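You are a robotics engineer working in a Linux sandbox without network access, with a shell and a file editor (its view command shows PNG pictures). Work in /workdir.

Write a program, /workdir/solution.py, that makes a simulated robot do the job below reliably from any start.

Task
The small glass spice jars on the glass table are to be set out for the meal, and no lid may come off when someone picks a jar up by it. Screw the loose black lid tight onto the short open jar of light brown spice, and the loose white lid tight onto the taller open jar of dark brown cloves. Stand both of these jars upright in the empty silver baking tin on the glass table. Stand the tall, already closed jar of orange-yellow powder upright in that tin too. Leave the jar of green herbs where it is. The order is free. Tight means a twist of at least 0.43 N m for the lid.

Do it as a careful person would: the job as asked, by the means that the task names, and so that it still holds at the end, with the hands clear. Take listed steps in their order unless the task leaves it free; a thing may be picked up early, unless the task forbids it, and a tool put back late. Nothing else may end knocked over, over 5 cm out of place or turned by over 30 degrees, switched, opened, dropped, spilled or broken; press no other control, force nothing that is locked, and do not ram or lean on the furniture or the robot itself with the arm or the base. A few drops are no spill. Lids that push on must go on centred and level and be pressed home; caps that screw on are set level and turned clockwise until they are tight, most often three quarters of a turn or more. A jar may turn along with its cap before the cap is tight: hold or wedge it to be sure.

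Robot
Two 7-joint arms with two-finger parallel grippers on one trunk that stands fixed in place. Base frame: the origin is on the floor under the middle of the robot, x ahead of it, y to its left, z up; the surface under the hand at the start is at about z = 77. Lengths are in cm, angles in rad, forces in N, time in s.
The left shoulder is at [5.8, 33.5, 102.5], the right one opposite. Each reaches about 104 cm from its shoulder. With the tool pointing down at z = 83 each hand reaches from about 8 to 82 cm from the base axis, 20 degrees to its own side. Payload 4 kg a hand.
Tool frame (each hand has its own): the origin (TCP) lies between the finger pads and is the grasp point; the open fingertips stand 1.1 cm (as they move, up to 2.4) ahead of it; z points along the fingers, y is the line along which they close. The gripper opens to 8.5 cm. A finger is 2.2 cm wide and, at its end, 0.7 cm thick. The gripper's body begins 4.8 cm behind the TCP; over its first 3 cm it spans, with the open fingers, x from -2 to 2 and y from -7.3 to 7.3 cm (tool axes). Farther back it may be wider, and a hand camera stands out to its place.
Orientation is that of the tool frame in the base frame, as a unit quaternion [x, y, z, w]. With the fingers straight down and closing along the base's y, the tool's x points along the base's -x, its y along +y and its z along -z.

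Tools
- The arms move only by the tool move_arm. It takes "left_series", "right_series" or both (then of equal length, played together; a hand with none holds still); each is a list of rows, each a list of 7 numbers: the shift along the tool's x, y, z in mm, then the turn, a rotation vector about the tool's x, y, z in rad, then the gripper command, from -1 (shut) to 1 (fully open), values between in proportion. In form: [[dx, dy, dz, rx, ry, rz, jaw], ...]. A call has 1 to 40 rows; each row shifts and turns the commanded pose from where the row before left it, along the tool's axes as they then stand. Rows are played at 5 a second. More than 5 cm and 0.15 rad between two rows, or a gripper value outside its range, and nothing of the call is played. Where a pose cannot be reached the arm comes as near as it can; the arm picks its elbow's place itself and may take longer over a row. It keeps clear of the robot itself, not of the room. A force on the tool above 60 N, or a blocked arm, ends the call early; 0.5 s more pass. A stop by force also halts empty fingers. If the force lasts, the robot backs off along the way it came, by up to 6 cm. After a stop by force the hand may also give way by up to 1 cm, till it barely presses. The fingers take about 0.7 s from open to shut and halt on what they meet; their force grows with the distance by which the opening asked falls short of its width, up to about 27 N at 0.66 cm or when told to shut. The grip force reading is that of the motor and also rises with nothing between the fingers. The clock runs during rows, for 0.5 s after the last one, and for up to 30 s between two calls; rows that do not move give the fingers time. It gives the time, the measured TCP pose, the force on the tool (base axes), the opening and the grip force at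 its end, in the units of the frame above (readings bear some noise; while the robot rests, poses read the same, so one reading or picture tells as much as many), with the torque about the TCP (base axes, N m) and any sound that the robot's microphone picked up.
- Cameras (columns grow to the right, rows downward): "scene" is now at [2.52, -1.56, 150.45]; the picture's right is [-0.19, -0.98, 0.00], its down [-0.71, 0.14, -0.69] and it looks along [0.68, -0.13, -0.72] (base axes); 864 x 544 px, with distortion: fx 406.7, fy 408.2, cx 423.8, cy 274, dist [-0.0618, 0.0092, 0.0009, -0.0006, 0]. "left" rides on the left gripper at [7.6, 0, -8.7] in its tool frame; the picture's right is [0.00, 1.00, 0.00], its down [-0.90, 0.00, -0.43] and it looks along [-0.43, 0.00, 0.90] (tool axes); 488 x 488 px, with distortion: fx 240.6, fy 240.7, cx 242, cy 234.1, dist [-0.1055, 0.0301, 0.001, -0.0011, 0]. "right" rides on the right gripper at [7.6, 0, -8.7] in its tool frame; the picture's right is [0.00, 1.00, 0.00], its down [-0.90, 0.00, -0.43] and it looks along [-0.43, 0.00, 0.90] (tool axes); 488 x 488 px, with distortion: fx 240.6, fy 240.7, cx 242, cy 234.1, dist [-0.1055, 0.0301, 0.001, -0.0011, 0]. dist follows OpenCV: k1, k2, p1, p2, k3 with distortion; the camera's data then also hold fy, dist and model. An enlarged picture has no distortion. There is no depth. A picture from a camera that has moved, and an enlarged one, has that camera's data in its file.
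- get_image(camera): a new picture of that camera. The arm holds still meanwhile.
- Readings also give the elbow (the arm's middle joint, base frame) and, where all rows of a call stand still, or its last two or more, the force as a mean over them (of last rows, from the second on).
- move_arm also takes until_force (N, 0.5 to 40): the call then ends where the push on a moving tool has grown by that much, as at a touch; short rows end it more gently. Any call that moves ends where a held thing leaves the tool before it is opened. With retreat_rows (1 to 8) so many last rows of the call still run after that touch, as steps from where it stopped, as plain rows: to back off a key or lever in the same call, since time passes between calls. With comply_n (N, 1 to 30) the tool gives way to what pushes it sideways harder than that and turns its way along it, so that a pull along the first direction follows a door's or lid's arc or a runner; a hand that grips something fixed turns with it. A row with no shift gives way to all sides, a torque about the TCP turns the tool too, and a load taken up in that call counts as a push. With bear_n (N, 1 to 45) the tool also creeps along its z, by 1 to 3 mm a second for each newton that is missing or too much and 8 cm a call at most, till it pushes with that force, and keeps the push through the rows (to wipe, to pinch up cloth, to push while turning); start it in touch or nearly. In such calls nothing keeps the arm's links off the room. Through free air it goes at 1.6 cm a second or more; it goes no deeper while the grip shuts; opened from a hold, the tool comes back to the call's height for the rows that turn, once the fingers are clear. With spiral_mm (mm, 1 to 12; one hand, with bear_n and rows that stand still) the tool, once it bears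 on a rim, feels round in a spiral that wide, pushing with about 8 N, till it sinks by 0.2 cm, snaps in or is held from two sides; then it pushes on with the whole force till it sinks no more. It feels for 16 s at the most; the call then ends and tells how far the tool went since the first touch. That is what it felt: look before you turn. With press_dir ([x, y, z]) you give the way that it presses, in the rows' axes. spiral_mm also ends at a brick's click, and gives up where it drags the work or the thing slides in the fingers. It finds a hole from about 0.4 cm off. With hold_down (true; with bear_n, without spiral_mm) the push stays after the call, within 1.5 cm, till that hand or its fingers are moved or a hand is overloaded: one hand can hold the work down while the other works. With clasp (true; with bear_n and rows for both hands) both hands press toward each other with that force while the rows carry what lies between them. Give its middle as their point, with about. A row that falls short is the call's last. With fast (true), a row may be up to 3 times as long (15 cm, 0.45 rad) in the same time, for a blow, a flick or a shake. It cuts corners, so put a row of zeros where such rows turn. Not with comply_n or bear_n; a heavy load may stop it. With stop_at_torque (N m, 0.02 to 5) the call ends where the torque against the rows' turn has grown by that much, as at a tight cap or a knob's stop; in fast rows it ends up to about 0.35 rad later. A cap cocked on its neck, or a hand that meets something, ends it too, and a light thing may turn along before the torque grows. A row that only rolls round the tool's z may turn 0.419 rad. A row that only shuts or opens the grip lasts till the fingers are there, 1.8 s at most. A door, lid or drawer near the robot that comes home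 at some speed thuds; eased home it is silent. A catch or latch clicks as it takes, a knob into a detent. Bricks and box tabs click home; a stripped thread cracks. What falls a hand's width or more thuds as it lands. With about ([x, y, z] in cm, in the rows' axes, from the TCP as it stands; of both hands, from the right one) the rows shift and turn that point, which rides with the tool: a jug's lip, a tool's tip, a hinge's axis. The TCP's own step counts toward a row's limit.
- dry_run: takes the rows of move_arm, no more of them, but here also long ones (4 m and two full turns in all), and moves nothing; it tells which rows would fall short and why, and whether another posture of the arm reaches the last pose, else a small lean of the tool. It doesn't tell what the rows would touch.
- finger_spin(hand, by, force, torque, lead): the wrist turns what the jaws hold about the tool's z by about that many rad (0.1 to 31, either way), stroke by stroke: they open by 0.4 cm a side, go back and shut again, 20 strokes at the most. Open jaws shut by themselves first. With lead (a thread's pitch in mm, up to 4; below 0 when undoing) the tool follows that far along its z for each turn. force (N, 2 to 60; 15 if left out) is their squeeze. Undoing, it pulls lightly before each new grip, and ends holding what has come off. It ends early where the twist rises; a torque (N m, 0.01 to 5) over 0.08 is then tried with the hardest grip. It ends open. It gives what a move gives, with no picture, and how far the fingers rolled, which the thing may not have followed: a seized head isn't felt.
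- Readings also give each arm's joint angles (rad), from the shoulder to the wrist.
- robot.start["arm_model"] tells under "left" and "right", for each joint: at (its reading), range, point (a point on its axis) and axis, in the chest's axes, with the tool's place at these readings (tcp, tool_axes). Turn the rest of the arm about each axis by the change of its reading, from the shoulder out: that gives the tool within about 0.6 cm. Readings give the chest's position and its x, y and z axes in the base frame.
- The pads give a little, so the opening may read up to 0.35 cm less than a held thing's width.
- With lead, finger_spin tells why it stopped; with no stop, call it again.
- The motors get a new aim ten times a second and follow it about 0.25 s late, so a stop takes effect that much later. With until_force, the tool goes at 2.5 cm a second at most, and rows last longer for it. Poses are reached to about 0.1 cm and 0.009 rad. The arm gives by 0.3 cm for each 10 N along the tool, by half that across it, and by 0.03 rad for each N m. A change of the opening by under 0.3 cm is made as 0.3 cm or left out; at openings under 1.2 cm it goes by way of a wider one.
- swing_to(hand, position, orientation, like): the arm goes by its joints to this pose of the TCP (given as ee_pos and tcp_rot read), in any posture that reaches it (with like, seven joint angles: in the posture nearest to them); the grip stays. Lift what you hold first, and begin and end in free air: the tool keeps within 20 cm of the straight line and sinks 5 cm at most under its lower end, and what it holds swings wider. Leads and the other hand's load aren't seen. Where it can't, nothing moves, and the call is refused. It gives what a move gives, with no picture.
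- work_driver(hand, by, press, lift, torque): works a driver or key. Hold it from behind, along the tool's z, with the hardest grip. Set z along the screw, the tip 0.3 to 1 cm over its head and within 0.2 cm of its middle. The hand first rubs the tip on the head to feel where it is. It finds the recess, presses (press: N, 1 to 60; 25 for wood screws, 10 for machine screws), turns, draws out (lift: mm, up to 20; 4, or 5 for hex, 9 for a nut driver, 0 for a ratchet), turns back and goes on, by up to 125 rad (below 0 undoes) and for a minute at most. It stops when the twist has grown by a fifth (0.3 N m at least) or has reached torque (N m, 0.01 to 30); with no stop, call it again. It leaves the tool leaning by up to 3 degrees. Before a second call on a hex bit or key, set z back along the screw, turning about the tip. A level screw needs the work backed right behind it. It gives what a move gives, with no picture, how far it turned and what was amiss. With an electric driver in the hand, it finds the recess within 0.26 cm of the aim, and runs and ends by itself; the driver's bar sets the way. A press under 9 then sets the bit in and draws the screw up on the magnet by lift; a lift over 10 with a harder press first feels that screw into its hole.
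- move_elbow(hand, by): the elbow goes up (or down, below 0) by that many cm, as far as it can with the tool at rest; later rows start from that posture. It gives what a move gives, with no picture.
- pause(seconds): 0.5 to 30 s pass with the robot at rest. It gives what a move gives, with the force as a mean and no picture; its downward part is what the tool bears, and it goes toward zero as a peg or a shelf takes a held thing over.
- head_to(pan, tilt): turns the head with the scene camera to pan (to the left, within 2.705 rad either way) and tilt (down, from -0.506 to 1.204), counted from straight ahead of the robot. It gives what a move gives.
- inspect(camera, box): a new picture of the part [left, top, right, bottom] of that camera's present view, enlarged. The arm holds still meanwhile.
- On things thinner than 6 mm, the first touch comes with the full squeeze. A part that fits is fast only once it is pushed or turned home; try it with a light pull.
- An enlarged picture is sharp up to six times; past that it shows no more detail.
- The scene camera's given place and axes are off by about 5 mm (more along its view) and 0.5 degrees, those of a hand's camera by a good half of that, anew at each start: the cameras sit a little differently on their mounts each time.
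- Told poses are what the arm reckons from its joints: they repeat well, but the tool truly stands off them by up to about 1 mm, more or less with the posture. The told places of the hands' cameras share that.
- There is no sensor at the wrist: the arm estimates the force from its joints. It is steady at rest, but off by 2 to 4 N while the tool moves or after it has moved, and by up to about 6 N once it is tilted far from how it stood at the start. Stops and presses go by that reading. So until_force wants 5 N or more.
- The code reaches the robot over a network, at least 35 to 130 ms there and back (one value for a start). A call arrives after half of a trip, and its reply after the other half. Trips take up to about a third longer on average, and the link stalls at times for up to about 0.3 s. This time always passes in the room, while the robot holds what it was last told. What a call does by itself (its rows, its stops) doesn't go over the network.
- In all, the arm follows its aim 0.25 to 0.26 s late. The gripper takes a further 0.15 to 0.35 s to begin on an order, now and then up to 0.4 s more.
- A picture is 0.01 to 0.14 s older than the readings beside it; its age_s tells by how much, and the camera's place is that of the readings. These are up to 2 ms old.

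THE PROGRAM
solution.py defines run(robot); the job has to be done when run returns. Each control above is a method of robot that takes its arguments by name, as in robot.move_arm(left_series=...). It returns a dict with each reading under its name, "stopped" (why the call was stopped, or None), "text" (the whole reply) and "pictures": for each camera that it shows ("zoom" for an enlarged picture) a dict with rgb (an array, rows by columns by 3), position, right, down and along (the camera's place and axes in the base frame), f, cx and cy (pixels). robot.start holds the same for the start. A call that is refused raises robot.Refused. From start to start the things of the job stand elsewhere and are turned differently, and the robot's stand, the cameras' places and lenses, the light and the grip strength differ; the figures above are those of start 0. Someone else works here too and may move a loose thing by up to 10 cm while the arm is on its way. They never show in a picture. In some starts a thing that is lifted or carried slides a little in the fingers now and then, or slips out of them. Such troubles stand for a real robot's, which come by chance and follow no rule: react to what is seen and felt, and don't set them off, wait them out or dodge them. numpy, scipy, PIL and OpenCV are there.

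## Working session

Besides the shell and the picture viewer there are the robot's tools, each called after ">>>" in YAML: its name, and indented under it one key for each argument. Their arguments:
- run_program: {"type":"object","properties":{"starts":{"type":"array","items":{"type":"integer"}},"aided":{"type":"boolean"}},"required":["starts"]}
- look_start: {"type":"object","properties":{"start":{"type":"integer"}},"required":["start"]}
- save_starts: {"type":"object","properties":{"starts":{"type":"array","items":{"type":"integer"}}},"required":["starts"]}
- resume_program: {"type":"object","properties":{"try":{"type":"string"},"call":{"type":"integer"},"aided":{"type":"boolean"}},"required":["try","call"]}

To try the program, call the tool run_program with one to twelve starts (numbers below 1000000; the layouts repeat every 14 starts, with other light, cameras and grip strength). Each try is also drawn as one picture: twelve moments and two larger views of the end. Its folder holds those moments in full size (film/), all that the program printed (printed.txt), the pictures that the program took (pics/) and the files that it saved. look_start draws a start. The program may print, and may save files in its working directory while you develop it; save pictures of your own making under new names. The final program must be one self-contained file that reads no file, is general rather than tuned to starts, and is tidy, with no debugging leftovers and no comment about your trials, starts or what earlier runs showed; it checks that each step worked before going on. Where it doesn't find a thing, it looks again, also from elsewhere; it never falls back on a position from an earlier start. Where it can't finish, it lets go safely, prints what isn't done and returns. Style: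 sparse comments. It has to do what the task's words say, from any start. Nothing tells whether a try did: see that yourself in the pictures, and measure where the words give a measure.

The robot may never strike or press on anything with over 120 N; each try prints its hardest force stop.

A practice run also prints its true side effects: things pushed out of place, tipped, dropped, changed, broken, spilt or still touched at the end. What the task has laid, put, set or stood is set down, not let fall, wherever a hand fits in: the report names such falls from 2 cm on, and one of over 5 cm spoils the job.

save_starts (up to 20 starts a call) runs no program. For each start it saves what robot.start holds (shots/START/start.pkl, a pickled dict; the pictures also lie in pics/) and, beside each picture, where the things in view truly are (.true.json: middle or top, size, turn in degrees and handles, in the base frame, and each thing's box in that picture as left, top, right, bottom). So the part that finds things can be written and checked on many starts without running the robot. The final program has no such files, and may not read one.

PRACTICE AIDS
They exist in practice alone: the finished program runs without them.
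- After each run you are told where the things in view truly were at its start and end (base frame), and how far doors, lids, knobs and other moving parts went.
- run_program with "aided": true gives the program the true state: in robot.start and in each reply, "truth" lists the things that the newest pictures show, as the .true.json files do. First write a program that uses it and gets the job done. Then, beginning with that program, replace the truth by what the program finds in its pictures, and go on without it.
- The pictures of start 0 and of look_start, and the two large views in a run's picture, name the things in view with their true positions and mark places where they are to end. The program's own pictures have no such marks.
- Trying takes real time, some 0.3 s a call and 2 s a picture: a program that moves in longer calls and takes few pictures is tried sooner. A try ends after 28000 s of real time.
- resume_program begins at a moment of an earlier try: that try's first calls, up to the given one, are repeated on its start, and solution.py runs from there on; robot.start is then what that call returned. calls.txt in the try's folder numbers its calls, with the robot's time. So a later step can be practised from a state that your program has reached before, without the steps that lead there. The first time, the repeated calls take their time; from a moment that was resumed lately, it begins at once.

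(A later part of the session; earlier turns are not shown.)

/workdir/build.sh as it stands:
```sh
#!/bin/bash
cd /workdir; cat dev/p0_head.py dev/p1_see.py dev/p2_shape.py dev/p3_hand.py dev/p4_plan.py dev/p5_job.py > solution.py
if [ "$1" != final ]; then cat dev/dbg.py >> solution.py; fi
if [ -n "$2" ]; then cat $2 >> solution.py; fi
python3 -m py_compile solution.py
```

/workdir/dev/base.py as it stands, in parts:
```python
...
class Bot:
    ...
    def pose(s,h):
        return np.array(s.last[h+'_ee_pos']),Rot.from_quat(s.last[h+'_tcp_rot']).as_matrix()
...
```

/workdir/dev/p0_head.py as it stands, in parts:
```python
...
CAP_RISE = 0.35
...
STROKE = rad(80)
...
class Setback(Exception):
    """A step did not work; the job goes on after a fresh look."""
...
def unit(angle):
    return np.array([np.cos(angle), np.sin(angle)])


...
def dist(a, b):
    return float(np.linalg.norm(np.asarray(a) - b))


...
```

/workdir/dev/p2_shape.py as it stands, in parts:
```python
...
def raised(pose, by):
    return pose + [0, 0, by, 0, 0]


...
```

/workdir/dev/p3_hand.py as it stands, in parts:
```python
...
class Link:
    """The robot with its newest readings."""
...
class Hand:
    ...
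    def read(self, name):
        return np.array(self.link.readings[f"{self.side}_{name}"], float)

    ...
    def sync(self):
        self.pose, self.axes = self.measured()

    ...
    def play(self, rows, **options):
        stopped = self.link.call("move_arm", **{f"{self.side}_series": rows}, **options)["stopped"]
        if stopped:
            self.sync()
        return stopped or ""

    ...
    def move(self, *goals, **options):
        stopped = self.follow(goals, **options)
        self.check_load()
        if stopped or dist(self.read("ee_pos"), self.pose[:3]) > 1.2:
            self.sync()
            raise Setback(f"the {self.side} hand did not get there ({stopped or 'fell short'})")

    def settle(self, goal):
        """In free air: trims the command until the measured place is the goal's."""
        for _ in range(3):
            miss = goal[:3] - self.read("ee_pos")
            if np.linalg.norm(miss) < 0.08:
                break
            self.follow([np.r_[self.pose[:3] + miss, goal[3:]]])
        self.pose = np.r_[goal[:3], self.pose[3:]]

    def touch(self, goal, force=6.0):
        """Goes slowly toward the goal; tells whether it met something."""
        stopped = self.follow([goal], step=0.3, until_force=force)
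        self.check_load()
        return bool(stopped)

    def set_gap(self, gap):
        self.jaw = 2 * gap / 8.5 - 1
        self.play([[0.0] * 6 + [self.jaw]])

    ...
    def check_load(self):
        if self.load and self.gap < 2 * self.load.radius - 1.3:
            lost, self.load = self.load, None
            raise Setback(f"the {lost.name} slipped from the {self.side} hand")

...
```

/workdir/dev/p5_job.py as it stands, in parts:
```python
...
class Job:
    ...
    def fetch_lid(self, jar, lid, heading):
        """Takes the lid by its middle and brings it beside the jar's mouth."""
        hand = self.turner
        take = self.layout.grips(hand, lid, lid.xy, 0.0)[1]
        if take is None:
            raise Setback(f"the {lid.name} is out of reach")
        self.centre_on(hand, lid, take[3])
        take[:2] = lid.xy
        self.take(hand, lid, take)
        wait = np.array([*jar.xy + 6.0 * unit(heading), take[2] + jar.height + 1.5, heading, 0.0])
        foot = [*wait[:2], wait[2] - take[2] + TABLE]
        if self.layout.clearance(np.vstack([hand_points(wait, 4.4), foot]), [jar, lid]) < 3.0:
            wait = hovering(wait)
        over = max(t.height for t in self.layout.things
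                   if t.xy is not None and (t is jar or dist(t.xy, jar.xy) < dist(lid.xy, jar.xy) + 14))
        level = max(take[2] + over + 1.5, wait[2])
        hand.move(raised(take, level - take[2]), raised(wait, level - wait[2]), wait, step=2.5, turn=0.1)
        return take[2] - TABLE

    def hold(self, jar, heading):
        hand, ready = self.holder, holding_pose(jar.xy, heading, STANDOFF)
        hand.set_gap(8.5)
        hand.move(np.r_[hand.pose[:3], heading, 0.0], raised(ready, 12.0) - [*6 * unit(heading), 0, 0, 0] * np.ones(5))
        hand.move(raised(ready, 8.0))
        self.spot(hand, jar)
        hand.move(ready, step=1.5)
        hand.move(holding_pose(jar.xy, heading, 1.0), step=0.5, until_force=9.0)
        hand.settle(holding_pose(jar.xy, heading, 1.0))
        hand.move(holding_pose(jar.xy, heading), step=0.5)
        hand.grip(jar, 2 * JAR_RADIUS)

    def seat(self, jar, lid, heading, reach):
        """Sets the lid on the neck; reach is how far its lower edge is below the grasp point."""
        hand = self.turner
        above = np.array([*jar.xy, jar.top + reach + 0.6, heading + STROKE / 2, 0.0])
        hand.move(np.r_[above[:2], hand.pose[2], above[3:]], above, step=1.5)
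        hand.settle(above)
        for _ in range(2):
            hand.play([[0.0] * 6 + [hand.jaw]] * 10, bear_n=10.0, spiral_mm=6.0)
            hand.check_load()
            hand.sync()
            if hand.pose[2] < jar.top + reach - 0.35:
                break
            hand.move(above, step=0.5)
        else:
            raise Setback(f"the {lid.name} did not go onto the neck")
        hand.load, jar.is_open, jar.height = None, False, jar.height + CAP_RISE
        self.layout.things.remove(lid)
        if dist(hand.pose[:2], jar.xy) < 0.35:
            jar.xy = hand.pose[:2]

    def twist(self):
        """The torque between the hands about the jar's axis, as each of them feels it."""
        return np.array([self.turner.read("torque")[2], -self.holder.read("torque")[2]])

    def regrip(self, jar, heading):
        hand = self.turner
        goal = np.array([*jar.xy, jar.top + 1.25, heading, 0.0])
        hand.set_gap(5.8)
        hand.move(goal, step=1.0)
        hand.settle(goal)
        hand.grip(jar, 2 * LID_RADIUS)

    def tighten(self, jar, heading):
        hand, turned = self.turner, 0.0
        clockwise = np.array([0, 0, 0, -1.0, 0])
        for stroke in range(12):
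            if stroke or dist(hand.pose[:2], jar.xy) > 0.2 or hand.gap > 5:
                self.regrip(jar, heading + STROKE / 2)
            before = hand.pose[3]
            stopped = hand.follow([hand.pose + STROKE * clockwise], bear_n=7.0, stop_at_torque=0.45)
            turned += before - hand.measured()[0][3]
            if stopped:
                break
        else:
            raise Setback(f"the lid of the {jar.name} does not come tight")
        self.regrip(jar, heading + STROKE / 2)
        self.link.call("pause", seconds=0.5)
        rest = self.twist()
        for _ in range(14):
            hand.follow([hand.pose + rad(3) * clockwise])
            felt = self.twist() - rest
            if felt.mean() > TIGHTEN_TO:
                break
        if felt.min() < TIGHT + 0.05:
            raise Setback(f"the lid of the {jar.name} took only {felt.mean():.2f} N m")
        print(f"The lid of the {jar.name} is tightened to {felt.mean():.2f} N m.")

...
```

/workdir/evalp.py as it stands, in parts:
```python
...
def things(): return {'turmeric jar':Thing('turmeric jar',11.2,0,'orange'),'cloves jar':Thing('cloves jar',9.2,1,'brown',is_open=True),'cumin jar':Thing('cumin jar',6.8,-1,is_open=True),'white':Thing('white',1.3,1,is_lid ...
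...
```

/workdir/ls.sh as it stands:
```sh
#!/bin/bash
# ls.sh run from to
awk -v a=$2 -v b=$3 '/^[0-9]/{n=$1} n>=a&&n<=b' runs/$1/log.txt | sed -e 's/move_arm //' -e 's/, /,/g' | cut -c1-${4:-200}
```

```bash
cd /workdir && ./ls.sh 010_start2 34 56
```

```text
34 [close>fetch_lid>take>settle] t72.9 l p[43.73,-8.51,80.37] az-48.2 ln0.1 F[0.2,0.2,0.5] Tz0.0/0.01 g6.99/0.0 
35 [close>fetch_lid>take>settle] t73.7 l p[43.83,-8.4,80.48] az-48.2 ln0.1 F[-0.8,-0.1,0.0] Tz0.03/0.0 g6.99/0.1 
36 [close>fetch_lid>take>move] t75.0 l p[43.77,-8.45,79.34] az-48.2 ln0.1 F[-0.5,-0.9,1.1] Tz0.02/0.0 g6.99/0.1 
37 [close>fetch_lid>take>grip>set_gap] t76.9 l p[43.75,-8.45,79.42] az-48.2 ln0.1 F[-0.2,-0.3,0.8] Tz-0.05/0.01 g4.35/30.7 
38 [close>fetch_lid>move] t84.1 l p[48.95,10.31,90.13] az75.9 ln0.2 F[-0.6,-0.4,1.4] Tz-0.07/-0.04 g4.35/29.9 
39 [close>hold>set_gap] t84.8 r p[42.01,-42.05,108.04] az60.0 ln0.3 F[-0.1,-0.8,-1.7] Tz-0.08/-0.04 g8.51/0.1 
40 [close>hold>move] t88.7 r p[44.14,-8.74,93.97] az76.1 ln76.0 F[0.6,-2.4,-0.7] Tz0.02/-0.07 g8.51/0.0 
41 [close>hold>move] t90.2 r p[45.66,-2.9,89.95] az76.0 ln75.9 F[0.2,-1.7,-1.2] Tz0.02/-0.06 g8.51/0.1 
42 get_image [close>hold>spot>look] cumin[70.2,-17.7,80.4] bakin[74.2,3.5,78.5] clove[47.5,4.4,81.6] turme[66.6,7.3,83.0] lid[48.9,10.3,88.9] lid[63.6,-28.3,77.6]
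    search jar of cloves (array([47.5 , 4.22]),0.9129394888877869)
    pinpoint jar of cloves (array([47.45, 4.28]),0.9672880649566651)
43 [close>hold>move] t92.2 r p[45.59,-2.94,81.92] az76.0 ln76.4 F[0.5,-3.7,-1.4] Tz-0.05/0.05 g8.51/0.1 
44 [close>hold>move] t95.6 r p[47.04,2.73,80.54] az76.0 ln76.4 F[0.6,-2.1,0.3] Tz-0.06/-0.28 g8.51/0.0 until_force=9.0
45 [close>hold>settle] t96.3 r p[46.9,2.71,80.36] az76.0 ln76.4 F[0.8,-1.6,-0.5] Tz-0.05/-0.22 g8.51/0.1 
46 [close>hold>settle] t97.1 r p[47.07,2.77,80.34] az76.0 ln76.4 F[0.9,-1.3,-0.9] Tz-0.05/-0.21 g8.51/0.0 
47 [close>hold>settle] t97.9 r p[46.97,2.72,80.32] az76.0 ln76.4 F[1.4,-0.9,-1.0] Tz-0.06/-0.11 g8.51/0.1 
48 [close>hold>move] t99.2 r p[47.23,3.62,80.1] az76.0 ln76.0 F[0.3,-1.9,0.5] Tz-0.05/0.17 g8.51/0.1 
49 [close>hold>grip>set_gap] t101.2 r p[47.28,3.67,80.08] az76.0 ln75.8 F[1.2,-0.7,-0.1] Tz-0.05/0.12 g5.17/30.6 
50 [close>seat>move] t103.7 l p[47.46,4.41,89.28] az116.0 ln0.1 F[-0.7,-1.3,1.1] Tz-0.03/0.05 g4.35/29.8 
51 [close>seat] t121.8 l p[47.29,3.73,87.46] az116.8 ln1.1 F[4.5,6.8,7.5] Tz0.03/0.03 g4.35/29.7 bear_n=10.0 spiral_mm=6.0 || the left tool went since the first touch: [-0.16,-0.69,0.01]
52 [close>tighten>regrip>set_gap] t123.9 l p[47.35,3.97,87.43] az116.8 ln1.1 F[0.1,-1.3,-0.2] Tz-0.01/0.18 g5.79/0.0 
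53 [close>tighten>regrip>move] t124.8 l p[46.87,3.83,87.55] az115.4 ln1.0 F[0.2,-1.1,-0.1] Tz-0.04/0.19 g5.79/0.0 
54 [close>tighten>regrip>settle] t125.6 l p[47.44,4.44,87.77] az115.5 ln0.9 F[-0.7,-1.2,-0.4] Tz0.04/0.2 g5.79/0.1 
55 [close>tighten>regrip>grip>set_gap] t127.3 l p[47.36,4.38,87.82] az115.4 ln1.1 F[-2.4,0.6,3.5] Tz-0.11/-0.14 g4.35/31.2 
56 [close>tighten] t131.5 l p[47.46,4.59,87.7] az35.6 ln1.7 F[-1.8,1.0,6.5] Tz-0.08/-0.1 g4.35/30.6 bear_n=7.0 stop_at_torque=0.45
```

```bash
cd /workdir && for s in 0 1 2 3 4 5; do echo == $s; grep -E 'take>grip|leave>touch|leave>spot>look|hold>spot>look' runs/010_start$s/log.txt | sed -e 's/move_arm //' -e 's/, /,/g' -e 's/ F\[.*g\([0-9]\)/ g\1/' -e 's/until_force.*//' -e 's/bakin[^ ]* //' -e 's/orega[^ ]*//' -e 's/\[[a-z_>]*>\([a-z]*>[a-z_]*>[a-z_]*\)\]/\1/' | cut -c1-190; done | head -90
```

```text
== 0
16 take>grip>set_gap t27.6 l p[55.23,-6.99,85.11] az-39.4 ln0.1 g5.15/26.7 
18 [stow>leave>touch] t35.9 l p[68.41,16.13,85.53] az-15.7 ln0.1 g5.15/26.3 
21 get_image leave>spot>look cumin[67.0,-9.3,80.4] clove[49.9,9.8,81.6] turme[68.3,16.2,83.0] lid[43.8,-1.4,77.6]  lid[63.6,-21.2,77.6]
35 take>grip>set_gap t77.2 l p[43.91,-1.4,79.45] az-42.8 ln0.2 g4.37/26.9 
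40 get_image hold>spot>look cumin[67.0,-9.3,80.4] clove[49.9,9.8,81.6] turme[68.3,16.2,83.0] lid[51.9,15.5,88.4] lid[63.6,-21.2,77.6]
95 take>grip>set_gap t197.7 l p[50.02,9.19,83.53] az-27.3 ln30.0 g4.99/26.6 
97 [stow>leave>touch] t206.4 l p[79.86,5.06,83.92] az-20.5 ln30.3 g4.99/26.6 
100 get_image leave>spot>look cumin[67.0,-9.3,80.4] clove[79.5,5.2,82.0] turme[68.3,16.2,83.0] lid[79.5,5.2,86.3]  lid[63.6,-21.2,77.6]
108 take>grip>set_gap t228.1 r p[66.91,-9.32,80.67] az21.1 ln0.3 g5.15/26.6 
110 relocate>leave>touch t233.4 r p[59.96,-2.11,80.65] az29.4 ln0.4 g5.15/26.6 
113 get_image leave>spot>look cumin[60.0,-2.1,80.4] clove[79.5,5.2,82.0] turme[68.3,16.2,83.0] lid[79.5,5.2,86.3] lid[63.6,-21.2,77.6] 
121 take>grip>set_gap t251.6 r p[63.8,-21.1,79.45] az12.4 ln0.3 g4.37/26.9 
123 relocate>leave>touch t257.6 r p[49.98,-10.01,79.45] az28.4 ln0.3 g4.37/26.6 
126 get_image leave>spot>look cumin[60.0,-2.1,80.4] clove[79.5,5.2,82.0] turme[68.3,16.2,83.0] lid[49.8,-10.1,77.6] lid[79.5,5.2,86.3] 
141 take>grip>set_gap t301.7 l p[49.88,-10.15,79.46] az-44.7 ln0.5 g4.37/26.4 
146 get_image hold>spot>look cumin[60.0,-2.1,80.4] clove[79.5,5.2,82.0] turme[68.3,16.2,83.0] lid[62.8,3.3,85.9]/T1 lid[79.5,5.2,86.3] 
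203 take>grip>set_gap t411.6 r p[60.15,-2.38,81.11] az29.9 ln29.8 g5.03/26.1 
205 [stow>leave>touch] t418.8 r p[71.42,7.41,81.52] az46.7 ln29.9 g5.03/27.1 
208 get_image leave>spot>look cumin[71.3,7.3,80.8] clove[79.5,5.2,82.0] turme[68.3,16.2,83.0] lid[71.3,7.3,83.9] lid[79.5,5.2,86.3] 
== 1
16 take>grip>set_gap t28.1 l p[59.99,-11.95,85.21] az-55.1 ln10.3 g5.12/39.7 
18 [stow>leave>touch] t37.6 l p[69.01,16.48,85.62] az-15.0 ln10.0 g5.12/39.2 
21 get_image leave>spot>look cumin[75.4,-16.8,80.4] clove[63.7,-2.1,81.6] turme[68.5,16.6,83.0] lid[43.8,-1.4,77.6]  lid[63.6,-21.2,77.6]
28 take>grip>set_gap t53.8 l p[63.73,-2.03,83.15] az-31.6 ln9.8 g5.04/39.6 
30 relocate>leave>touch t58.7 l p[59.79,-2.0,83.15] az-33.2 ln10.2 g5.04/39.1 
33 get_image leave>spot>look cumin[75.4,-16.8,80.4] clove[59.8,-2.0,81.6] turme[68.5,16.6,83.0] lid[43.8,-1.4,77.6] lid[63.6,-21.2,77.6] 
47 take>grip>set_gap t99.8 l p[43.84,-1.32,79.45] az-42.8 ln0.4 g4.35/39.1 
52 get_image hold>spot>look cumin[75.4,-16.8,80.4] clove[59.8,-2.0,81.6] turme[68.5,16.6,83.0] lid[62.6,3.3,88.9] lid[63.6,-21.2,77.6] 
104 take>grip>set_gap t220.8 l p[60.32,-2.04,83.48] az-33.3 ln30.1 g5.09/39.2 
106 [stow>leave>touch] t228.8 l p[80.18,5.3,83.87] az-20.5 ln30.1 g5.04/37.0 
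109 get_image leave>spot>look cumin[75.4,-16.8,80.4] clove[79.7,5.4,82.0] turme[68.5,16.6,83.0] lid[79.7,5.4,86.3]  lid[63.6,-21.2,77.6]
117 take>grip>set_gap t251.2 r p[75.35,-17.37,81.03] az12.0 ln19.8 g4.99/39.3 
119 relocate>leave>touch t257.7 r p[56.27,-7.92,81.01] az25.1 ln19.8 g4.99/38.9 
122 get_image leave>spot>look cumin[56.4,-7.9,80.4] clove[79.7,5.4,82.0] turme[68.5,16.6,83.0] lid[63.6,-21.2,77.6] lid[79.7,5.4,86.3] 
130 take>grip>set_gap t276.2 r p[63.83,-21.23,79.46] az12.5 ln0.4 g4.35/39.6 
132 relocate>leave>touch t287.9 r p[45.89,-2.02,79.44] az38.4 ln0.2 g4.35/38.6 
135 get_image leave>spot>look cumin[56.4,-7.9,80.4] clove[79.7,5.4,82.0] turme[68.5,16.6,83.0] lid[45.8,-2.2,77.6] lid[79.7,5.4,86.3]
150 take>grip>set_gap t333.5 l p[45.78,-2.15,79.42] az-41.7 ln0.5 g4.32/39.8 
155 get_image hold>spot>look cumin[56.4,-7.9,80.4] clove[79.7,5.4,82.0] turme[68.5,16.6,83.0] lid[59.1,-2.7,85.9]/T1 lid[79.7,5.4,86.3] 
207 take>grip>set_gap t458.4 r p[56.52,-8.28,81.0] az26.3 ln30.0 g5.12/39.9 
209 [stow>leave>touch] t466.4 r p[71.89,7.83,81.46] az46.6 ln30.0 g5.09/39.2 
212 get_image leave>spot>look cumin[71.8,7.8,80.8] clove[79.7,5.4,82.0] turme[68.5,16.6,83.0] lid[71.8,7.8,83.9] lid[79.7,5.4,86.3] 
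== 2
16 take>grip>set_gap t26.0 l p[52.49,-11.25,84.94] az-44.2 ln0.3 g5.17/31.0 
18 [stow>leave>touch] t33.9 l p[66.37,7.48,85.32] az-23.3 ln0.2 g5.17/30.7 
21 get_image leave>spot>look cumin[70.2,-17.7,80.4] clove[47.5,4.4,81.6] turme[66.6,7.3,83.0] lid[43.8,-8.5,77.6]  lid[63.6,-28.3,77.6]
37 take>grip>set_gap t76.9 l p[43.75,-8.45,79.42] az-48.2 ln0.1 g4.35/30.7 
42 get_image hold>spot>look cumin[70.2,-17.7,80.4] clove[47.5,4.4,81.6] turme[66.6,7.3,83.0] lid[48.9,10.3,88.9] lid[63.6,-28.3,77.6]
95 take>grip>set_gap t197.7 l p[47.22,4.29,83.39] az-34.4 ln30.2 g5.17/30.6 
97 [stow>leave>touch] t207.4 l p[79.44,-2.09,83.82] az-25.6 ln30.3 g5.07/29.1 
100 get_image leave>spot>look cumin[70.2,-17.7,80.4] clove[79.4,-2.2,82.0] turme[66.6,7.3,83.0] lid[79.4,-2.2,86.3]  lid[63.6,-28.3,77.6]
108 take>grip>set_gap t229.9 r p[70.36,-18.06,80.71] az13.0 ln9.9 g5.04/30.0 
110 relocate>leave>touch t235.8 r p[56.2,-8.17,80.71] az25.9 ln9.7 g5.04/30.9 
113 get_image leave>spot>look cumin[56.0,-8.1,80.4] clove[79.4,-2.2,82.0] turme[66.6,7.3,83.0] lid[79.4,-2.2,86.3] lid[63.6,-28.3,77.6] 
122 take>grip>set_gap t254.8 r p[63.78,-28.11,79.44] az5.2 ln0.4 g4.35/30.6 
124 relocate>leave>touch t261.3 r p[45.9,-13.98,79.44] az25.8 ln0.1 g4.35/30.6 
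127 get_image leave>spot>look cumin[56.0,-8.1,80.4] clove[79.4,-2.2,82.0] turme[66.6,7.3,83.0] lid[45.7,-14.0,77.6] lid[79.4,-2.2,86.3]
143 take>grip>set_gap t300.9 l p[45.71,-14.04,79.45] az-64.5 ln0.3 g4.35/30.6 
148 get_image hold>spot>look cumin[56.0,-8.1,80.4] clove[79.4,-2.2,82.0] turme[66.6,7.3,83.0] lid[58.4,-2.8,85.9]/T1 lid[79.4,-2.2,86.3] 
198 take>grip>set_gap t412.9 r p[56.23,-7.96,81.01] az26.2 ln29.8 g5.0/30.7 
200 [stow>leave>touch] t420.3 r p[72.52,-1.28,81.41] az39.9 ln29.6 g5.0/30.9 
203 get_image leave>spot>look cumin[72.2,-1.4,80.8] clove[79.4,-2.2,82.0] turme[66.6,7.3,83.0] lid[72.2,-1.4,83.9] lid[79.4,-2.2,86.3] 
== 3
16 take>grip>set_gap t28.5 l p[60.54,-13.42,85.06] az-40.6 ln9.9 g5.12/36.7 
18 [stow>leave>touch] t37.6 l p[68.41,16.48,85.49] az-15.4 ln10.1 g5.12/36.1 
21 get_image leave>spot>look cumin[72.8,-14.2,80.4] clove[57.5,8.0,81.6] turme[68.1,16.5,83.0] lid[43.8,-1.4,77.6]  lid[63.6,-21.2,77.6]
34 take>grip>set_gap t79.5 l p[43.71,-1.43,79.53] az-42.1 ln0.1 g4.36/36.3 
39 get_image hold>spot>look cumin[72.8,-14.2,80.4] clove[57.5,8.0,81.6] turme[68.1,16.5,83.0] lid[60.4,13.2,88.4] lid[63.6,-21.2,77.6] 
95 take>grip>set_gap t209.1 l p[57.54,7.91,83.41] az-25.4 ln20.1 g5.16/36.8 
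97 [stow>leave>touch] t217.3 l p[76.85,2.79,83.78] az-22.7 ln20.0 g5.16/36.9 
100 get_image leave>spot>look cumin[72.8,-14.2,80.4] clove[76.8,2.8,82.0] turme[68.1,16.5,83.0] lid[76.8,2.8,86.3]  lid[63.6,-21.2,77.6]
108 take>grip>set_gap t239.9 r p[72.74,-14.33,81.08] az15.2 ln9.9 g5.12/36.1 
110 relocate>leave>touch t246.3 r p[60.02,-1.99,81.09] az29.1 ln9.9 g5.08/34.5 
113 get_image leave>spot>look cumin[60.1,-2.0,80.4] clove[76.8,2.8,82.0] turme[68.1,16.5,83.0] lid[76.8,2.8,86.3] lid[63.6,-21.2,77.6] 
123 take>grip>set_gap t267.4 r p[63.93,-21.13,79.37] az12.4 ln0.3 g4.36/36.5 
125 relocate>leave>touch t273.6 r p[49.93,-10.04,79.38] az28.1 ln0.2 g4.36/36.5 
128 get_image leave>spot>look cumin[60.1,-2.0,80.4] clove[76.8,2.8,82.0] turme[68.1,16.5,83.0] lid[49.7,-10.2,77.6] lid[76.8,2.8,86.3] 
143 take>grip>set_gap t319.1 l p[49.61,-10.17,79.51] az-45.0 ln0.2 g4.36/36.4 
148 get_image hold>spot>look cumin[60.1,-2.0,80.4] clove[76.8,2.8,82.0] turme[68.1,16.5,83.0] lid[62.8,3.5,85.8]/T1 lid[76.8,2.8,86.3] 
194 take>grip>set_gap t436.1 l p[60.18,-2.19,80.96] az-32.8 ln20.0 g5.01/37.0 
196 [stow>leave>touch] t444.0 l p[76.8,11.15,81.34] az-47.1 ln19.9 g5.01/36.9 
199 get_image leave>spot>look cumin[76.6,11.3,80.8] clove[76.8,2.8,82.0] turme[67.9,16.6,83.0] lid[76.6,11.3,83.9] lid[76.8,2.8,86.3] 
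== 4
16 take>grip>set_gap t27.9 l p[52.79,-7.92,85.15] az-41.6 ln0.2 g5.17/35.4 
18 [stow>leave>touch] t36.6 l p[68.29,16.0,85.53] az-15.6 ln0.2 g5.17/35.4 
21 get_image leave>spot>look cumin[65.2,-12.3,80.4] clove[51.3,15.9,81.6] turme[68.1,16.1,83.0] lid[43.8,-1.4,77.6]  lid[63.6,-21.2,77.6]
35 take>grip>set_gap t79.0 l p[43.82,-1.3,79.45] az-42.5 ln0.1 g4.37/34.9 
40 get_image hold>spot>look cumin[65.2,-12.3,80.4] clove[51.3,15.9,81.6] turme[68.1,16.1,83.0] lid[53.8,21.5,88.4]/T1 lid[63.6,-21.2,77.6]
85 take>grip>set_gap t181.1 l p[51.38,16.25,83.51] az-20.5 ln30.3 g5.17/35.7 
```

```bash
cd /workdir && python3 - <<'E'
import json
l=open('runs/010_start1/meta.jsonl').readline(); print(json.dumps(json.loads(l)['truth'][0])); print(json.dumps(json.loads(l)['truth'][-1]))
E
cat > dev/dbg.py <<'E'


# ---- development logging
import json, os, time as _time, traceback as _tb
np.set_printoptions(precision=2, suppress=True, linewidth=200)
_log = open("log.txt", "w", buffering=1)
_meta = open("meta.jsonl", "w", buffering=1)
def LOG(*a): print(*a, file=_log)
_call = Link.call
_n = [0]
_last = []
def _changes(r):
    out = []
    for t in r.get("truth", []):
        c = np.array(t["centre"], float)
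        same = [p for p in _last if p["name"] == t["name"]]
        p = min(same, key=lambda p: dist(p["centre"], c), default=None)
        if p is not None and dist(p["centre"], c) < 0.15 and abs(p["tilt"] - t["tilt"]) < 2:
            continue
        s = f"{t['name'][:5]}{t['centre']}T{t['tilt']}".replace(" ", "")
        for h in ("left", "right"):
            R = Rotation.from_quat(r[h + "_tcp_rot"]).as_matrix()
            if dist(r[h + "_ee_pos"], c) < 6 and r[h + "_finger_gap"] < 5.5:
                s += f"in{h[0]}{(c - r[h + '_ee_pos']) @ R}"
        out.append(s)
        if p is not None and (t["name"] != "lid" or len(same) > 1):
            _last.remove(p)
        _last.append(t)
    return " ".join(out)
def _logged(self, name, **kw):
    r = _call(self, name, **kw); _n[0] += 1
    who = ">".join(f.name for f in _tb.extract_stack()[:-1] if f.name not in ("run", "work", "<module>", "_run_code", "_run_module_as_main", "play", "follow", "wrapped", "_run"))
    s = f"{_n[0]} {name} [{who}] "
    if name in ("move_arm", "pause"):
        for h in ("left", "right"):
            if f"{h}_series" in kw or name == "pause":
                R = Rotation.from_quat(r[h + "_tcp_rot"]).as_matrix()
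                s += f"t{r['time']} {h[0]} p{r[h+'_ee_pos']} az{np.degrees(np.arctan2(R[0,1],-R[1,1])):.1f} ln{np.degrees(np.arccos(np.clip(-R[2,2],-1,1))):.1f} F{r[h+'_force']} Tz{r['left_torque'][2]}/{r['right_torque'][2]} g{r[h+'_finger_gap']}/{r[h+'_grip_force']} "
        s += " ".join(f"{k}={v}" for k, v in kw.items() if not k.endswith("series"))
        for line in r["text"].split("\n"):
            if not line.startswith(("left_", "right_", "chest", "head pan", "time", "left joints", "right joints", "stops so far", "truth")):
                s += " || " + line[:300]
    elif name == "dry_run":
        s += r["text"][:200]
    LOG(s)
    if "truth" in r and "left_ee_pos" in r:
        c = _changes(r)
        if c: LOG("    TRUTH", c)
    if name in ("get_image", "inspect"):
        keep = {k: v for k, v in self.readings.items() if k.endswith(("ee_pos", "tcp_rot", "finger_gap")) or k == "truth"}
        print(json.dumps(dict(keep, n=_n[0], who=who, cam=kw["camera"], kind=name), default=lambda a: np.asarray(a).tolist()), file=_meta)
    return r
Link.call = _logged
def _wrap(name):
    f = globals()[name]
    def wrapped(*a, **k):
        r = f(*a, **k); LOG("   ", name, getattr(a[1], "name", ""), r); return r
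    globals()[name] = wrapped
for _name in ("search", "pinpoint", "search_tin"): _wrap(_name)
_init = Setback.__init__
def _sb(self, msg): LOG("!!!", msg); _init(self, msg)
Setback.__init__ = _sb
E
python3 - <<'E'
p='dev/p5_job.py'; s=open(p).read()
old=s[s.index("    def seat(self"):s.index("    def twist(self")]
new='''    def seat(self, jar, lid, heading, reach):
        """Sets the lid on the neck; reach is how far its lower edge is below the grasp point."""
        hand = self.turner
        above = np.array([*jar.xy, jar.top + reach + 1.0, heading + STROKE / 2, 0.0])
        aside = np.r_[unit(above[3]), 0, 0, 0]

        def land(pose):
            hand.move(pose, step=1.0)
            hand.settle(pose)
            if not hand.touch(raised(pose, -2.8)):
                raise Setback(f"the {lid.name} did not meet the jar")
            return hand.pose[2]

        # The lid may sit higher or lower in the fingers by now, so feel for the rim first.
        hand.move(np.r_[above[:2], hand.pose[2], above[3:]], step=1.5)
        rim = land(above + 1.1 * aside)
        for shift in (0.0, 0.6, -0.6):
            hand.move(raised(hand.pose, 1.0), step=0.5)
            if land(above + shift * aside) > rim - 0.35:
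                hand.play([[0.0] * 6 + [hand.jaw]] * 10, bear_n=10.0, spiral_mm=6.0)
                hand.check_load()
                hand.sync()
            if hand.pose[2] < rim - 0.35:
                break
        else:
            raise Setback(f"the {lid.name} did not go onto the neck")
        hand.load, jar.is_open, jar.height = None, False, jar.height + CAP_RISE
        self.layout.things.remove(lid)

'''
s=s.replace(old,new)
s=s.replace("raised(ready, 12.0) - [*6 * unit(heading), 0, 0, 0] * np.ones(5))","raised(ready, 12.0) - [*6 * unit(heading), 0, 0, 0])")
s=s.replace("if stroke or dist(hand.pose[:2], jar.xy) > 0.2 or hand.gap > 5:\n                self.regrip(jar, heading + STROKE / 2)","self.regrip(jar, heading + STROKE / 2)")
s=s.replace("jar.height + 1.5, heading, 0.0])","jar.height + 1.8, heading, 0.0])")
open(p,'w').write(s)
p='dev/p3_hand.py'; s=open(p).read()
s=s.replace("if np.linalg.norm(miss) < 0.08:","if np.linalg.norm(miss) < 0.1:").replace("self.pose[:3] + miss,","self.pose[:3] + 0.8 * miss,")
open(p,'w').write(s)
E
./build.sh x
```

```text
{"name": "cumin jar", "centre": [75.4, -16.8, 80.4], "size": [5.2, 5.2, 6.8], "yaw": -60.0, "tilt": 0, "foot_top_z": [77.0, 83.8]}
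{"name": "lid", "centre": [43.8, -1.4, 77.6], "size": [4.4, 4.4, 1.3], "yaw": 135.0, "tilt": 0, "foot_top_z": [77.0, 78.3]}
```

>>> run_program:
  starts: [6,7,8,9,10,11,12,13]
  aided: true

```text
start 6: the program ran to its end; ended at 442 s after 224 calls; force stops 0; side effects: none; picture: runs/011_start6/film.png
truly, at the start (base frame, cm): cumin jar middle [72.6, -10.8, 80.4], turned 11.0 degrees; baking tin middle [77.8, 7.1, 78.5], turned 135.0 degrees; cloves jar middle [46.8, 4.5, 81.6], turned 134.0 degrees; turmeric jar middle [57.1, -10.3, 82.6], turned -22.0 degrees; lid middle [47.4, -5.0, 77.6], turned 135.0 degrees; lid middle [67.2, -24.7, 77.6], turned 135.0 degrees
truly, at the end (base frame, cm): cumin jar middle [75.0, 4.4, 80.8], turned 33.0 degrees; baking tin middle [77.8, 7.1, 78.5], turned 135.0 degrees; cloves jar middle [83.4, 2.1, 82.0], turned 145.0 degrees; turmeric jar middle [71.9, 12.9, 83.0], turned 1.0 degrees; lid middle [75.0, 4.4, 83.9], turned 51.0 degrees; lid middle [83.4, 2.1, 86.3], turned 34.0 degrees
The lid of the jar of cloves is tightened to 0.90 N m.
The lid of the jar of light brown spice is tightened to 1.02 N m.

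start 7: the program ran to its end; ended at 416 s after 220 calls; force stops 0; side effects: none; picture: runs/011_start7/film.png
truly, at the start (base frame, cm): cumin jar middle [72.3, -7.6, 80.4], turned 65.0 degrees; baking tin middle [74.2, 10.6, 78.5], turned 135.0 degrees; cloves jar middle [56.4, 0.9, 81.6], turned 27.0 degrees; turmeric jar middle [60.4, -13.4, 82.6], turned -136.0 degrees; lid middle [43.8, -1.4, 77.6], turned 135.0 degrees; lid middle [63.6, -21.2, 77.6], turned 135.0 degrees
truly, at the end (base frame, cm): cumin jar middle [70.9, 7.7, 80.8], turned 64.0 degrees; baking tin middle [74.2, 10.6, 78.5], turned 135.0 degrees; cloves jar middle [79.5, 5.3, 82.0], turned 29.0 degrees; turmeric jar middle [68.0, 16.4, 83.0], turned -111.0 degrees; lid middle [70.9, 7.7, 83.9], turned 35.0 degrees; lid middle [79.5, 5.3, 86.3], turned 19.0 degrees
The lid of the jar of cloves is tightened to 0.83 N m.
The lid of the jar of light brown spice is tightened to 0.91 N m.

start 8: the program ran to its end; ended at 416 s after 214 calls; force stops 0; side effects: none; picture: runs/011_start8/film.png
truly, at the start (base frame, cm): cumin jar middle [79.9, -8.3, 80.4], turned 11.0 degrees; baking tin middle [81.3, 10.6, 78.5], turned 135.0 degrees; cloves jar middle [53.6, 9.8, 81.6], turned 164.0 degrees; turmeric jar middle [61.2, -7.9, 82.6], turned -99.0 degrees; lid middle [50.9, -1.4, 77.6], turned 135.0 degrees
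truly, at the end (base frame, cm): cumin jar middle [79.1, 8.1, 80.8], turned 36.0 degrees; baking tin middle [81.3, 10.6, 78.5], turned 135.0 degrees; cloves jar middle [87.0, 5.5, 82.0], turned 174.0 degrees; turmeric jar middle [74.1, 15.1, 83.0], turned -77.0 degrees; lid middle [79.1, 8.1, 83.9], turned 54.0 degrees; lid middle [87.0, 5.5, 86.3], turned 34.0 degrees
The lid of the jar of cloves is tightened to 0.84 N m.
The lid of the jar of light brown spice is tightened to 1.02 N m.

start 9: the program ran to its end; ended at 485 s after 240 calls; force stops 0; side effects: none; picture: runs/011_start9/film.png
truly, at the start (base frame, cm): cumin jar middle [67.2, -7.4, 80.4], turned -128.0 degrees; baking tin middle [74.2, 10.6, 78.5], turned 135.0 degrees; cloves jar middle [48.8, 9.6, 81.6], turned 28.0 degrees; turmeric jar middle [57.3, -1.3, 82.6], turned 51.0 degrees; lid middle [43.8, -1.4, 77.6], turned 135.0 degrees; lid middle [63.6, -21.2, 77.6], turned 135.0 degrees
truly, at the end (base frame, cm): cumin jar middle [71.2, 7.5, 80.8], turned -119.0 degrees; baking tin middle [74.2, 10.6, 78.5], turned 135.0 degrees; cloves jar middle [79.8, 4.8, 82.0], turned 31.0 degrees; turmeric jar middle [68.4, 15.5, 83.0], turned 69.0 degrees; lid middle [71.2, 7.5, 83.9], turned 31.0 degrees; lid middle [79.8, 4.8, 86.3], turned 23.0 degrees
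The lid of the jar of cloves is tightened to 1.04 N m.
The lid of the jar of light brown spice is tightened to 0.87 N m.
Looking again: the right hand did not get there (stopped in row 6 (right hand): the held thing left the tool; the commanded pose is now the measured one).

start 10: the program ran to its end; ended at 479 s after 236 calls; force stops 0; side effects: none; picture: runs/011_start10/film.png
truly, at the start (base frame, cm): cumin jar middle [74.5, -17.5, 80.4], turned 51.0 degrees; baking tin middle [74.2, 10.6, 78.5], turned 135.0 degrees; cloves jar middle [64.0, -0.5, 81.6], turned -127.0 degrees; turmeric jar middle [59.0, -12.8, 82.6], turned 148.0 degrees; lid middle [43.8, -1.4, 77.6], turned 135.0 degrees; lid middle [63.6, -21.2, 77.6], turned 135.0 degrees
truly, at the end (base frame, cm): cumin jar middle [72.0, 7.7, 80.8], turned 84.0 degrees; baking tin middle [74.2, 10.6, 78.5], turned 135.0 degrees; cloves jar middle [80.0, 5.2, 82.0], turned -118.0 degrees; turmeric jar middle [68.6, 16.3, 83.0], turned 174.0 degrees; lid middle [72.0, 7.7, 83.9], turned 59.0 degrees; lid middle [80.0, 5.2, 86.3], turned 21.0 degrees
The lid of the jar of cloves is tightened to 0.88 N m.
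The lid of the jar of light brown spice is tightened to 0.87 N m.

start 11: the program ran to its end; ended at 441 s after 227 calls; force stops 0; side effects: none; picture: runs/011_start11/film.png
truly, at the start (base frame, cm): cumin jar middle [71.1, -2.8, 80.4], turned 0.0 degrees; baking tin middle [74.2, 17.7, 78.5], turned 135.0 degrees; cloves jar middle [56.1, 26.0, 81.6], turned 5.0 degrees; turmeric jar middle [61.1, 2.7, 82.6], turned -63.0 degrees; lid middle [43.8, 5.7, 77.6], turned 135.0 degrees; lid middle [63.6, -14.1, 77.6], turned 135.0 degrees
truly, at the end (base frame, cm): cumin jar middle [72.0, 13.6, 80.8], turned 65.0 degrees; baking tin middle [74.2, 17.7, 78.5], turned 135.0 degrees; cloves jar middle [79.3, 13.0, 82.0], turned -10.0 degrees; turmeric jar middle [67.9, 23.6, 83.0], turned -43.0 degrees; lid middle [72.0, 13.6, 83.9], turned 47.0 degrees; lid middle [79.3, 13.0, 86.3], turned 1.0 degrees; oregano jar middle [90.5, -1.4, 81.1], turned 135.0 degrees
The lid of the jar of cloves is tightened to 0.85 N m.
The lid of the jar of light brown spice is tightened to 0.88 N m.

start 12: the program ran to its end; ended at 462 s after 228 calls; force stops 0; side effects: none; picture: runs/011_start12/film.png
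truly, at the start (base frame, cm): cumin jar middle [77.0, -13.2, 80.4], turned -60.0 degrees; baking tin middle [74.2, 10.6, 78.5], turned 135.0 degrees; cloves jar middle [56.1, 17.7, 81.6], turned 134.0 degrees; turmeric jar middle [64.3, -3.7, 82.6], turned -63.0 degrees; lid middle [43.8, -1.4, 77.6], turned 135.0 degrees; lid middle [63.6, -21.2, 77.6], turned 135.0 degrees
truly, at the end (base frame, cm): cumin jar middle [71.5, 7.7, 80.8], turned -27.0 degrees; baking tin middle [74.2, 10.6, 78.5], turned 135.0 degrees; cloves jar middle [79.7, 5.6, 82.0], turned 133.0 degrees; turmeric jar middle [68.2, 16.5, 83.0], turned -45.0 degrees; lid middle [71.5, 7.7, 83.9], turned 46.0 degrees; lid middle [79.7, 5.6, 86.3], turned 22.0 degrees
The lid of the jar of cloves is tightened to 0.80 N m.
The lid of the jar of light brown spice is tightened to 0.88 N m.

start 13: the program ran to its end; ended at 466 s after 244 calls; force stops 0; side effects: none; picture: runs/011_start13/film.png
truly, at the start (base frame, cm): cumin jar middle [82.2, -14.1, 80.4], turned 139.0 degrees; baking tin middle [81.3, 10.6, 78.5], turned 135.0 degrees; cloves jar middle [65.1, 5.2, 81.6], turned 123.0 degrees; turmeric jar middle [67.0, -9.8, 82.6], turned -92.0 degrees; lid middle [50.9, -1.4, 77.6], turned 135.0 degrees; lid middle [70.7, -21.2, 77.6], turned 135.0 degrees
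truly, at the end (base frame, cm): cumin jar middle [79.8, 6.5, 80.8], turned 143.0 degrees; baking tin middle [81.3, 10.6, 78.5], turned 135.0 degrees; cloves jar middle [87.0, 4.8, 82.0], turned 86.0 degrees; turmeric jar middle [75.7, 15.9, 83.0], turned -70.0 degrees; lid middle [79.8, 6.5, 83.9], turned 4.0 degrees
The lid of the jar of cloves is tightened to 0.94 N m.
The lid of the jar of light brown spice is tightened to 0.92 N m.
Looking again: the jar of light brown spice slipped from the right hand.
```

```bash
cd /workdir; cat > inh.sh <<'E'
#!/bin/bash
for d in "$@"; do echo "== $d"; grep -E 'TRUTH.*in[lr]|!!!|grip>set_gap.*' $d/log.txt | grep -v 'regrip\|hold>grip' | sed -e 's/move_arm //' -e 's/, /,/g' -e 's/ F\[.*g\([0-9]\)/ g\1/' -e 's/    TRUTH//' | cut -c1-150; done
E
chmod +x inh.sh; grep -n -B6 -A8 '!!!' runs/011_start9/log.txt runs/011_start13/log.txt -h | sed -e 's/move_arm //' -e 's/, /,/g' | cut -c1-330
```

```text
291-202 [stow>transfer>take>move] t422.6 r p[59.63,-1.8,81.89] az29.7 ln30.2 F[0.2,0.5,1.4] Tz0.0/0.23 g8.04/0.0 until_force=9.0
292-203 [stow>transfer>take>move] t424.0 r p[59.68,-1.79,80.8] az29.7 ln30.2 F[-0.1,0.6,0.1] Tz-0.01/0.23 g8.04/0.0 
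293-204 [stow>transfer>take>grip>set_gap] t426.0 r p[59.63,-1.81,80.89] az29.7 ln30.2 F[0.0,1.1,0.7] Tz0.0/0.17 g5.08/32.5 
294-    TRUTH cumin[59.6,-1.8,80.4]T0inr[-0.26 -0.02  0.41] lid[59.5,-1.8,83.5]T0inr[ 1.22 -0.08 -2.31]
295-205 [stow>transfer>move] t427.7 r p[61.19,-0.7,85.13] az31.5 ln30.3 F[0.0,-0.3,1.0] Tz0.09/0.12 g4.12/10.4  || stopped in row 6 (right hand): the held thing left the tool; the commanded pose is now the measured one
296-    TRUTH cumin[61.8,-0.2,80.9]T31inr[-1.46 -0.1   4.05] lid[63.2,0.6,83.6]T31inr[ 1.3  -0.05  2.53]
297:!!! the right hand did not get there (stopped in row 6 (right hand): the held thing left the tool; the commanded pose is now the measured one)
298-206 [let_go] t428.5 l p[41.57,39.76,107.98] az-59.0 ln0.3 F[-0.2,0.0,-2.6] Tz0.09/0.13 g7.08/0.0 
299-207 [let_go>put_aside] t432.6 r p[62.64,0.43,84.93] az31.0 ln32.8 F[1.8,1.1,19.2] Tz-0.03/0.2 g4.12/31.5 
300-    TRUTH cumin[63.1,0.8,80.9]T36inr[-1.69 -0.08  3.71] lid[64.7,1.7,83.4]T36inr[ 1.21 -0.03  2.6 ]
301-208 [let_go>put_aside] t434.1 r p[62.84,0.59,84.85] az31.1 ln33.3 F[-0.8,-0.6,1.3] Tz0.09/0.27 g4.12/31.6 until_force=6.0 || stopped in row 4 (right hand): the force on the tool changed by as much as was asked; the commanded pose now lies on the row's line,as far along as the tool got
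302-    TRUTH cumin[63.2,0.9,81.0]T39inr[-1.72 -0.09  3.48] lid[64.9,1.9,83.4]T39inr[ 1.25 -0.06  2.55]
303-209 [let_go>set_gap] t435.3 r p[62.91,0.56,84.79] az31.1 ln33.3 F[0.8,1.1,0.5] Tz0.11/0.23 g7.08/0.1 
304-    TRUTH cumin[61.0,-0.4,80.4]T0 lid[61.0,-0.4,83.5]T0
305-210 [let_go] t437.2 r p[62.87,0.53,96.51] az31.1 ln33.3 F[0.7,1.9,-0.3] Tz-0.03/0.13 g7.08/0.0 
--
289-208 [stow>transfer>take>move] t410.1 r p[60.12,-1.84,82.08] az29.6 ln40.0 F[0.1,-1.9,0.2] Tz-0.04/-0.12 g8.01/0.0 until_force=9.0
290-209 [stow>transfer>take>move] t411.5 r p[60.14,-1.88,81.14] az29.6 ln40.0 F[-1.3,-2.0,0.0] Tz-0.04/-0.05 g8.01/0.1 
291-210 [stow>transfer>take>grip>set_gap] t413.4 r p[60.12,-1.85,81.16] az29.7 ln40.2 F[-1.4,-2.3,-0.1] Tz-0.04/0.0 g5.15/34.0 
292-    TRUTH lid[60.2,-1.9,83.5]T0inr[ 1.54  0.06 -1.76]
293-211 [stow>transfer>move] t415.9 r p[68.34,2.02,85.36] az35.9 ln39.9 F[-0.6,-2.7,-0.2] Tz-0.02/-0.04 g1.23/2.2  || stopped in row 10 (right hand): the held thing left the tool; the commanded pose is now the measured one
294-    TRUTH cumin[64.5,0.2,80.4]T0 lid[64.5,0.2,83.5]T0inr[-4.4  -0.77 -1.25]
295:!!! the jar of light brown spice slipped from the right hand
296-212 [let_go] t416.7 l p[41.53,39.85,107.88] az-59.3 ln0.1 F[1.8,1.1,-0.2] Tz-0.01/-0.19 g7.03/0.1 
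297-213 [let_go>set_gap] t418.4 r p[68.33,2.02,85.36] az35.8 ln40.1 F[-1.3,-1.8,-0.7] Tz-0.01/-0.2 g7.08/0.0 
298-214 [let_go] t420.0 r p[68.26,1.94,96.57] az35.8 ln39.9 F[0.2,-1.3,0.0] Tz-0.01/-0.1 g7.08/0.0 
299-215 [let_go>park>move] t423.8 r p[41.87,-41.99,108.06] az59.7 ln0.1 F[0.0,0.7,0.6] Tz0.05/0.03 g7.08/0.2 
300-216 [survey>move] t424.6 l p[41.53,39.85,107.88] az-59.3 ln0.1 F[1.3,1.6,-0.6] Tz0.05/0.0 g7.03/0.0 
301-217 [survey>move] t425.4 r p[41.9,-41.94,108.01] az59.7 ln0.1 F[0.1,0.8,0.1] Tz0.05/-0.01 g7.08/0.0 
302-218 [survey>move_together] t427.5 l p[56.62,29.0,109.83] az-89.5 ln35.0 F[0.0,2.5,-0.7] Tz-0.05/-0.1 g7.03/0.0 t427.5 r p[57.99,-27.99,110.06] az90.0 ln32.0 F[-0.7,0.0,0.0] Tz-0.05/-0.1 g7.08/0.0 
303-219 get_image [survey>look] 
```

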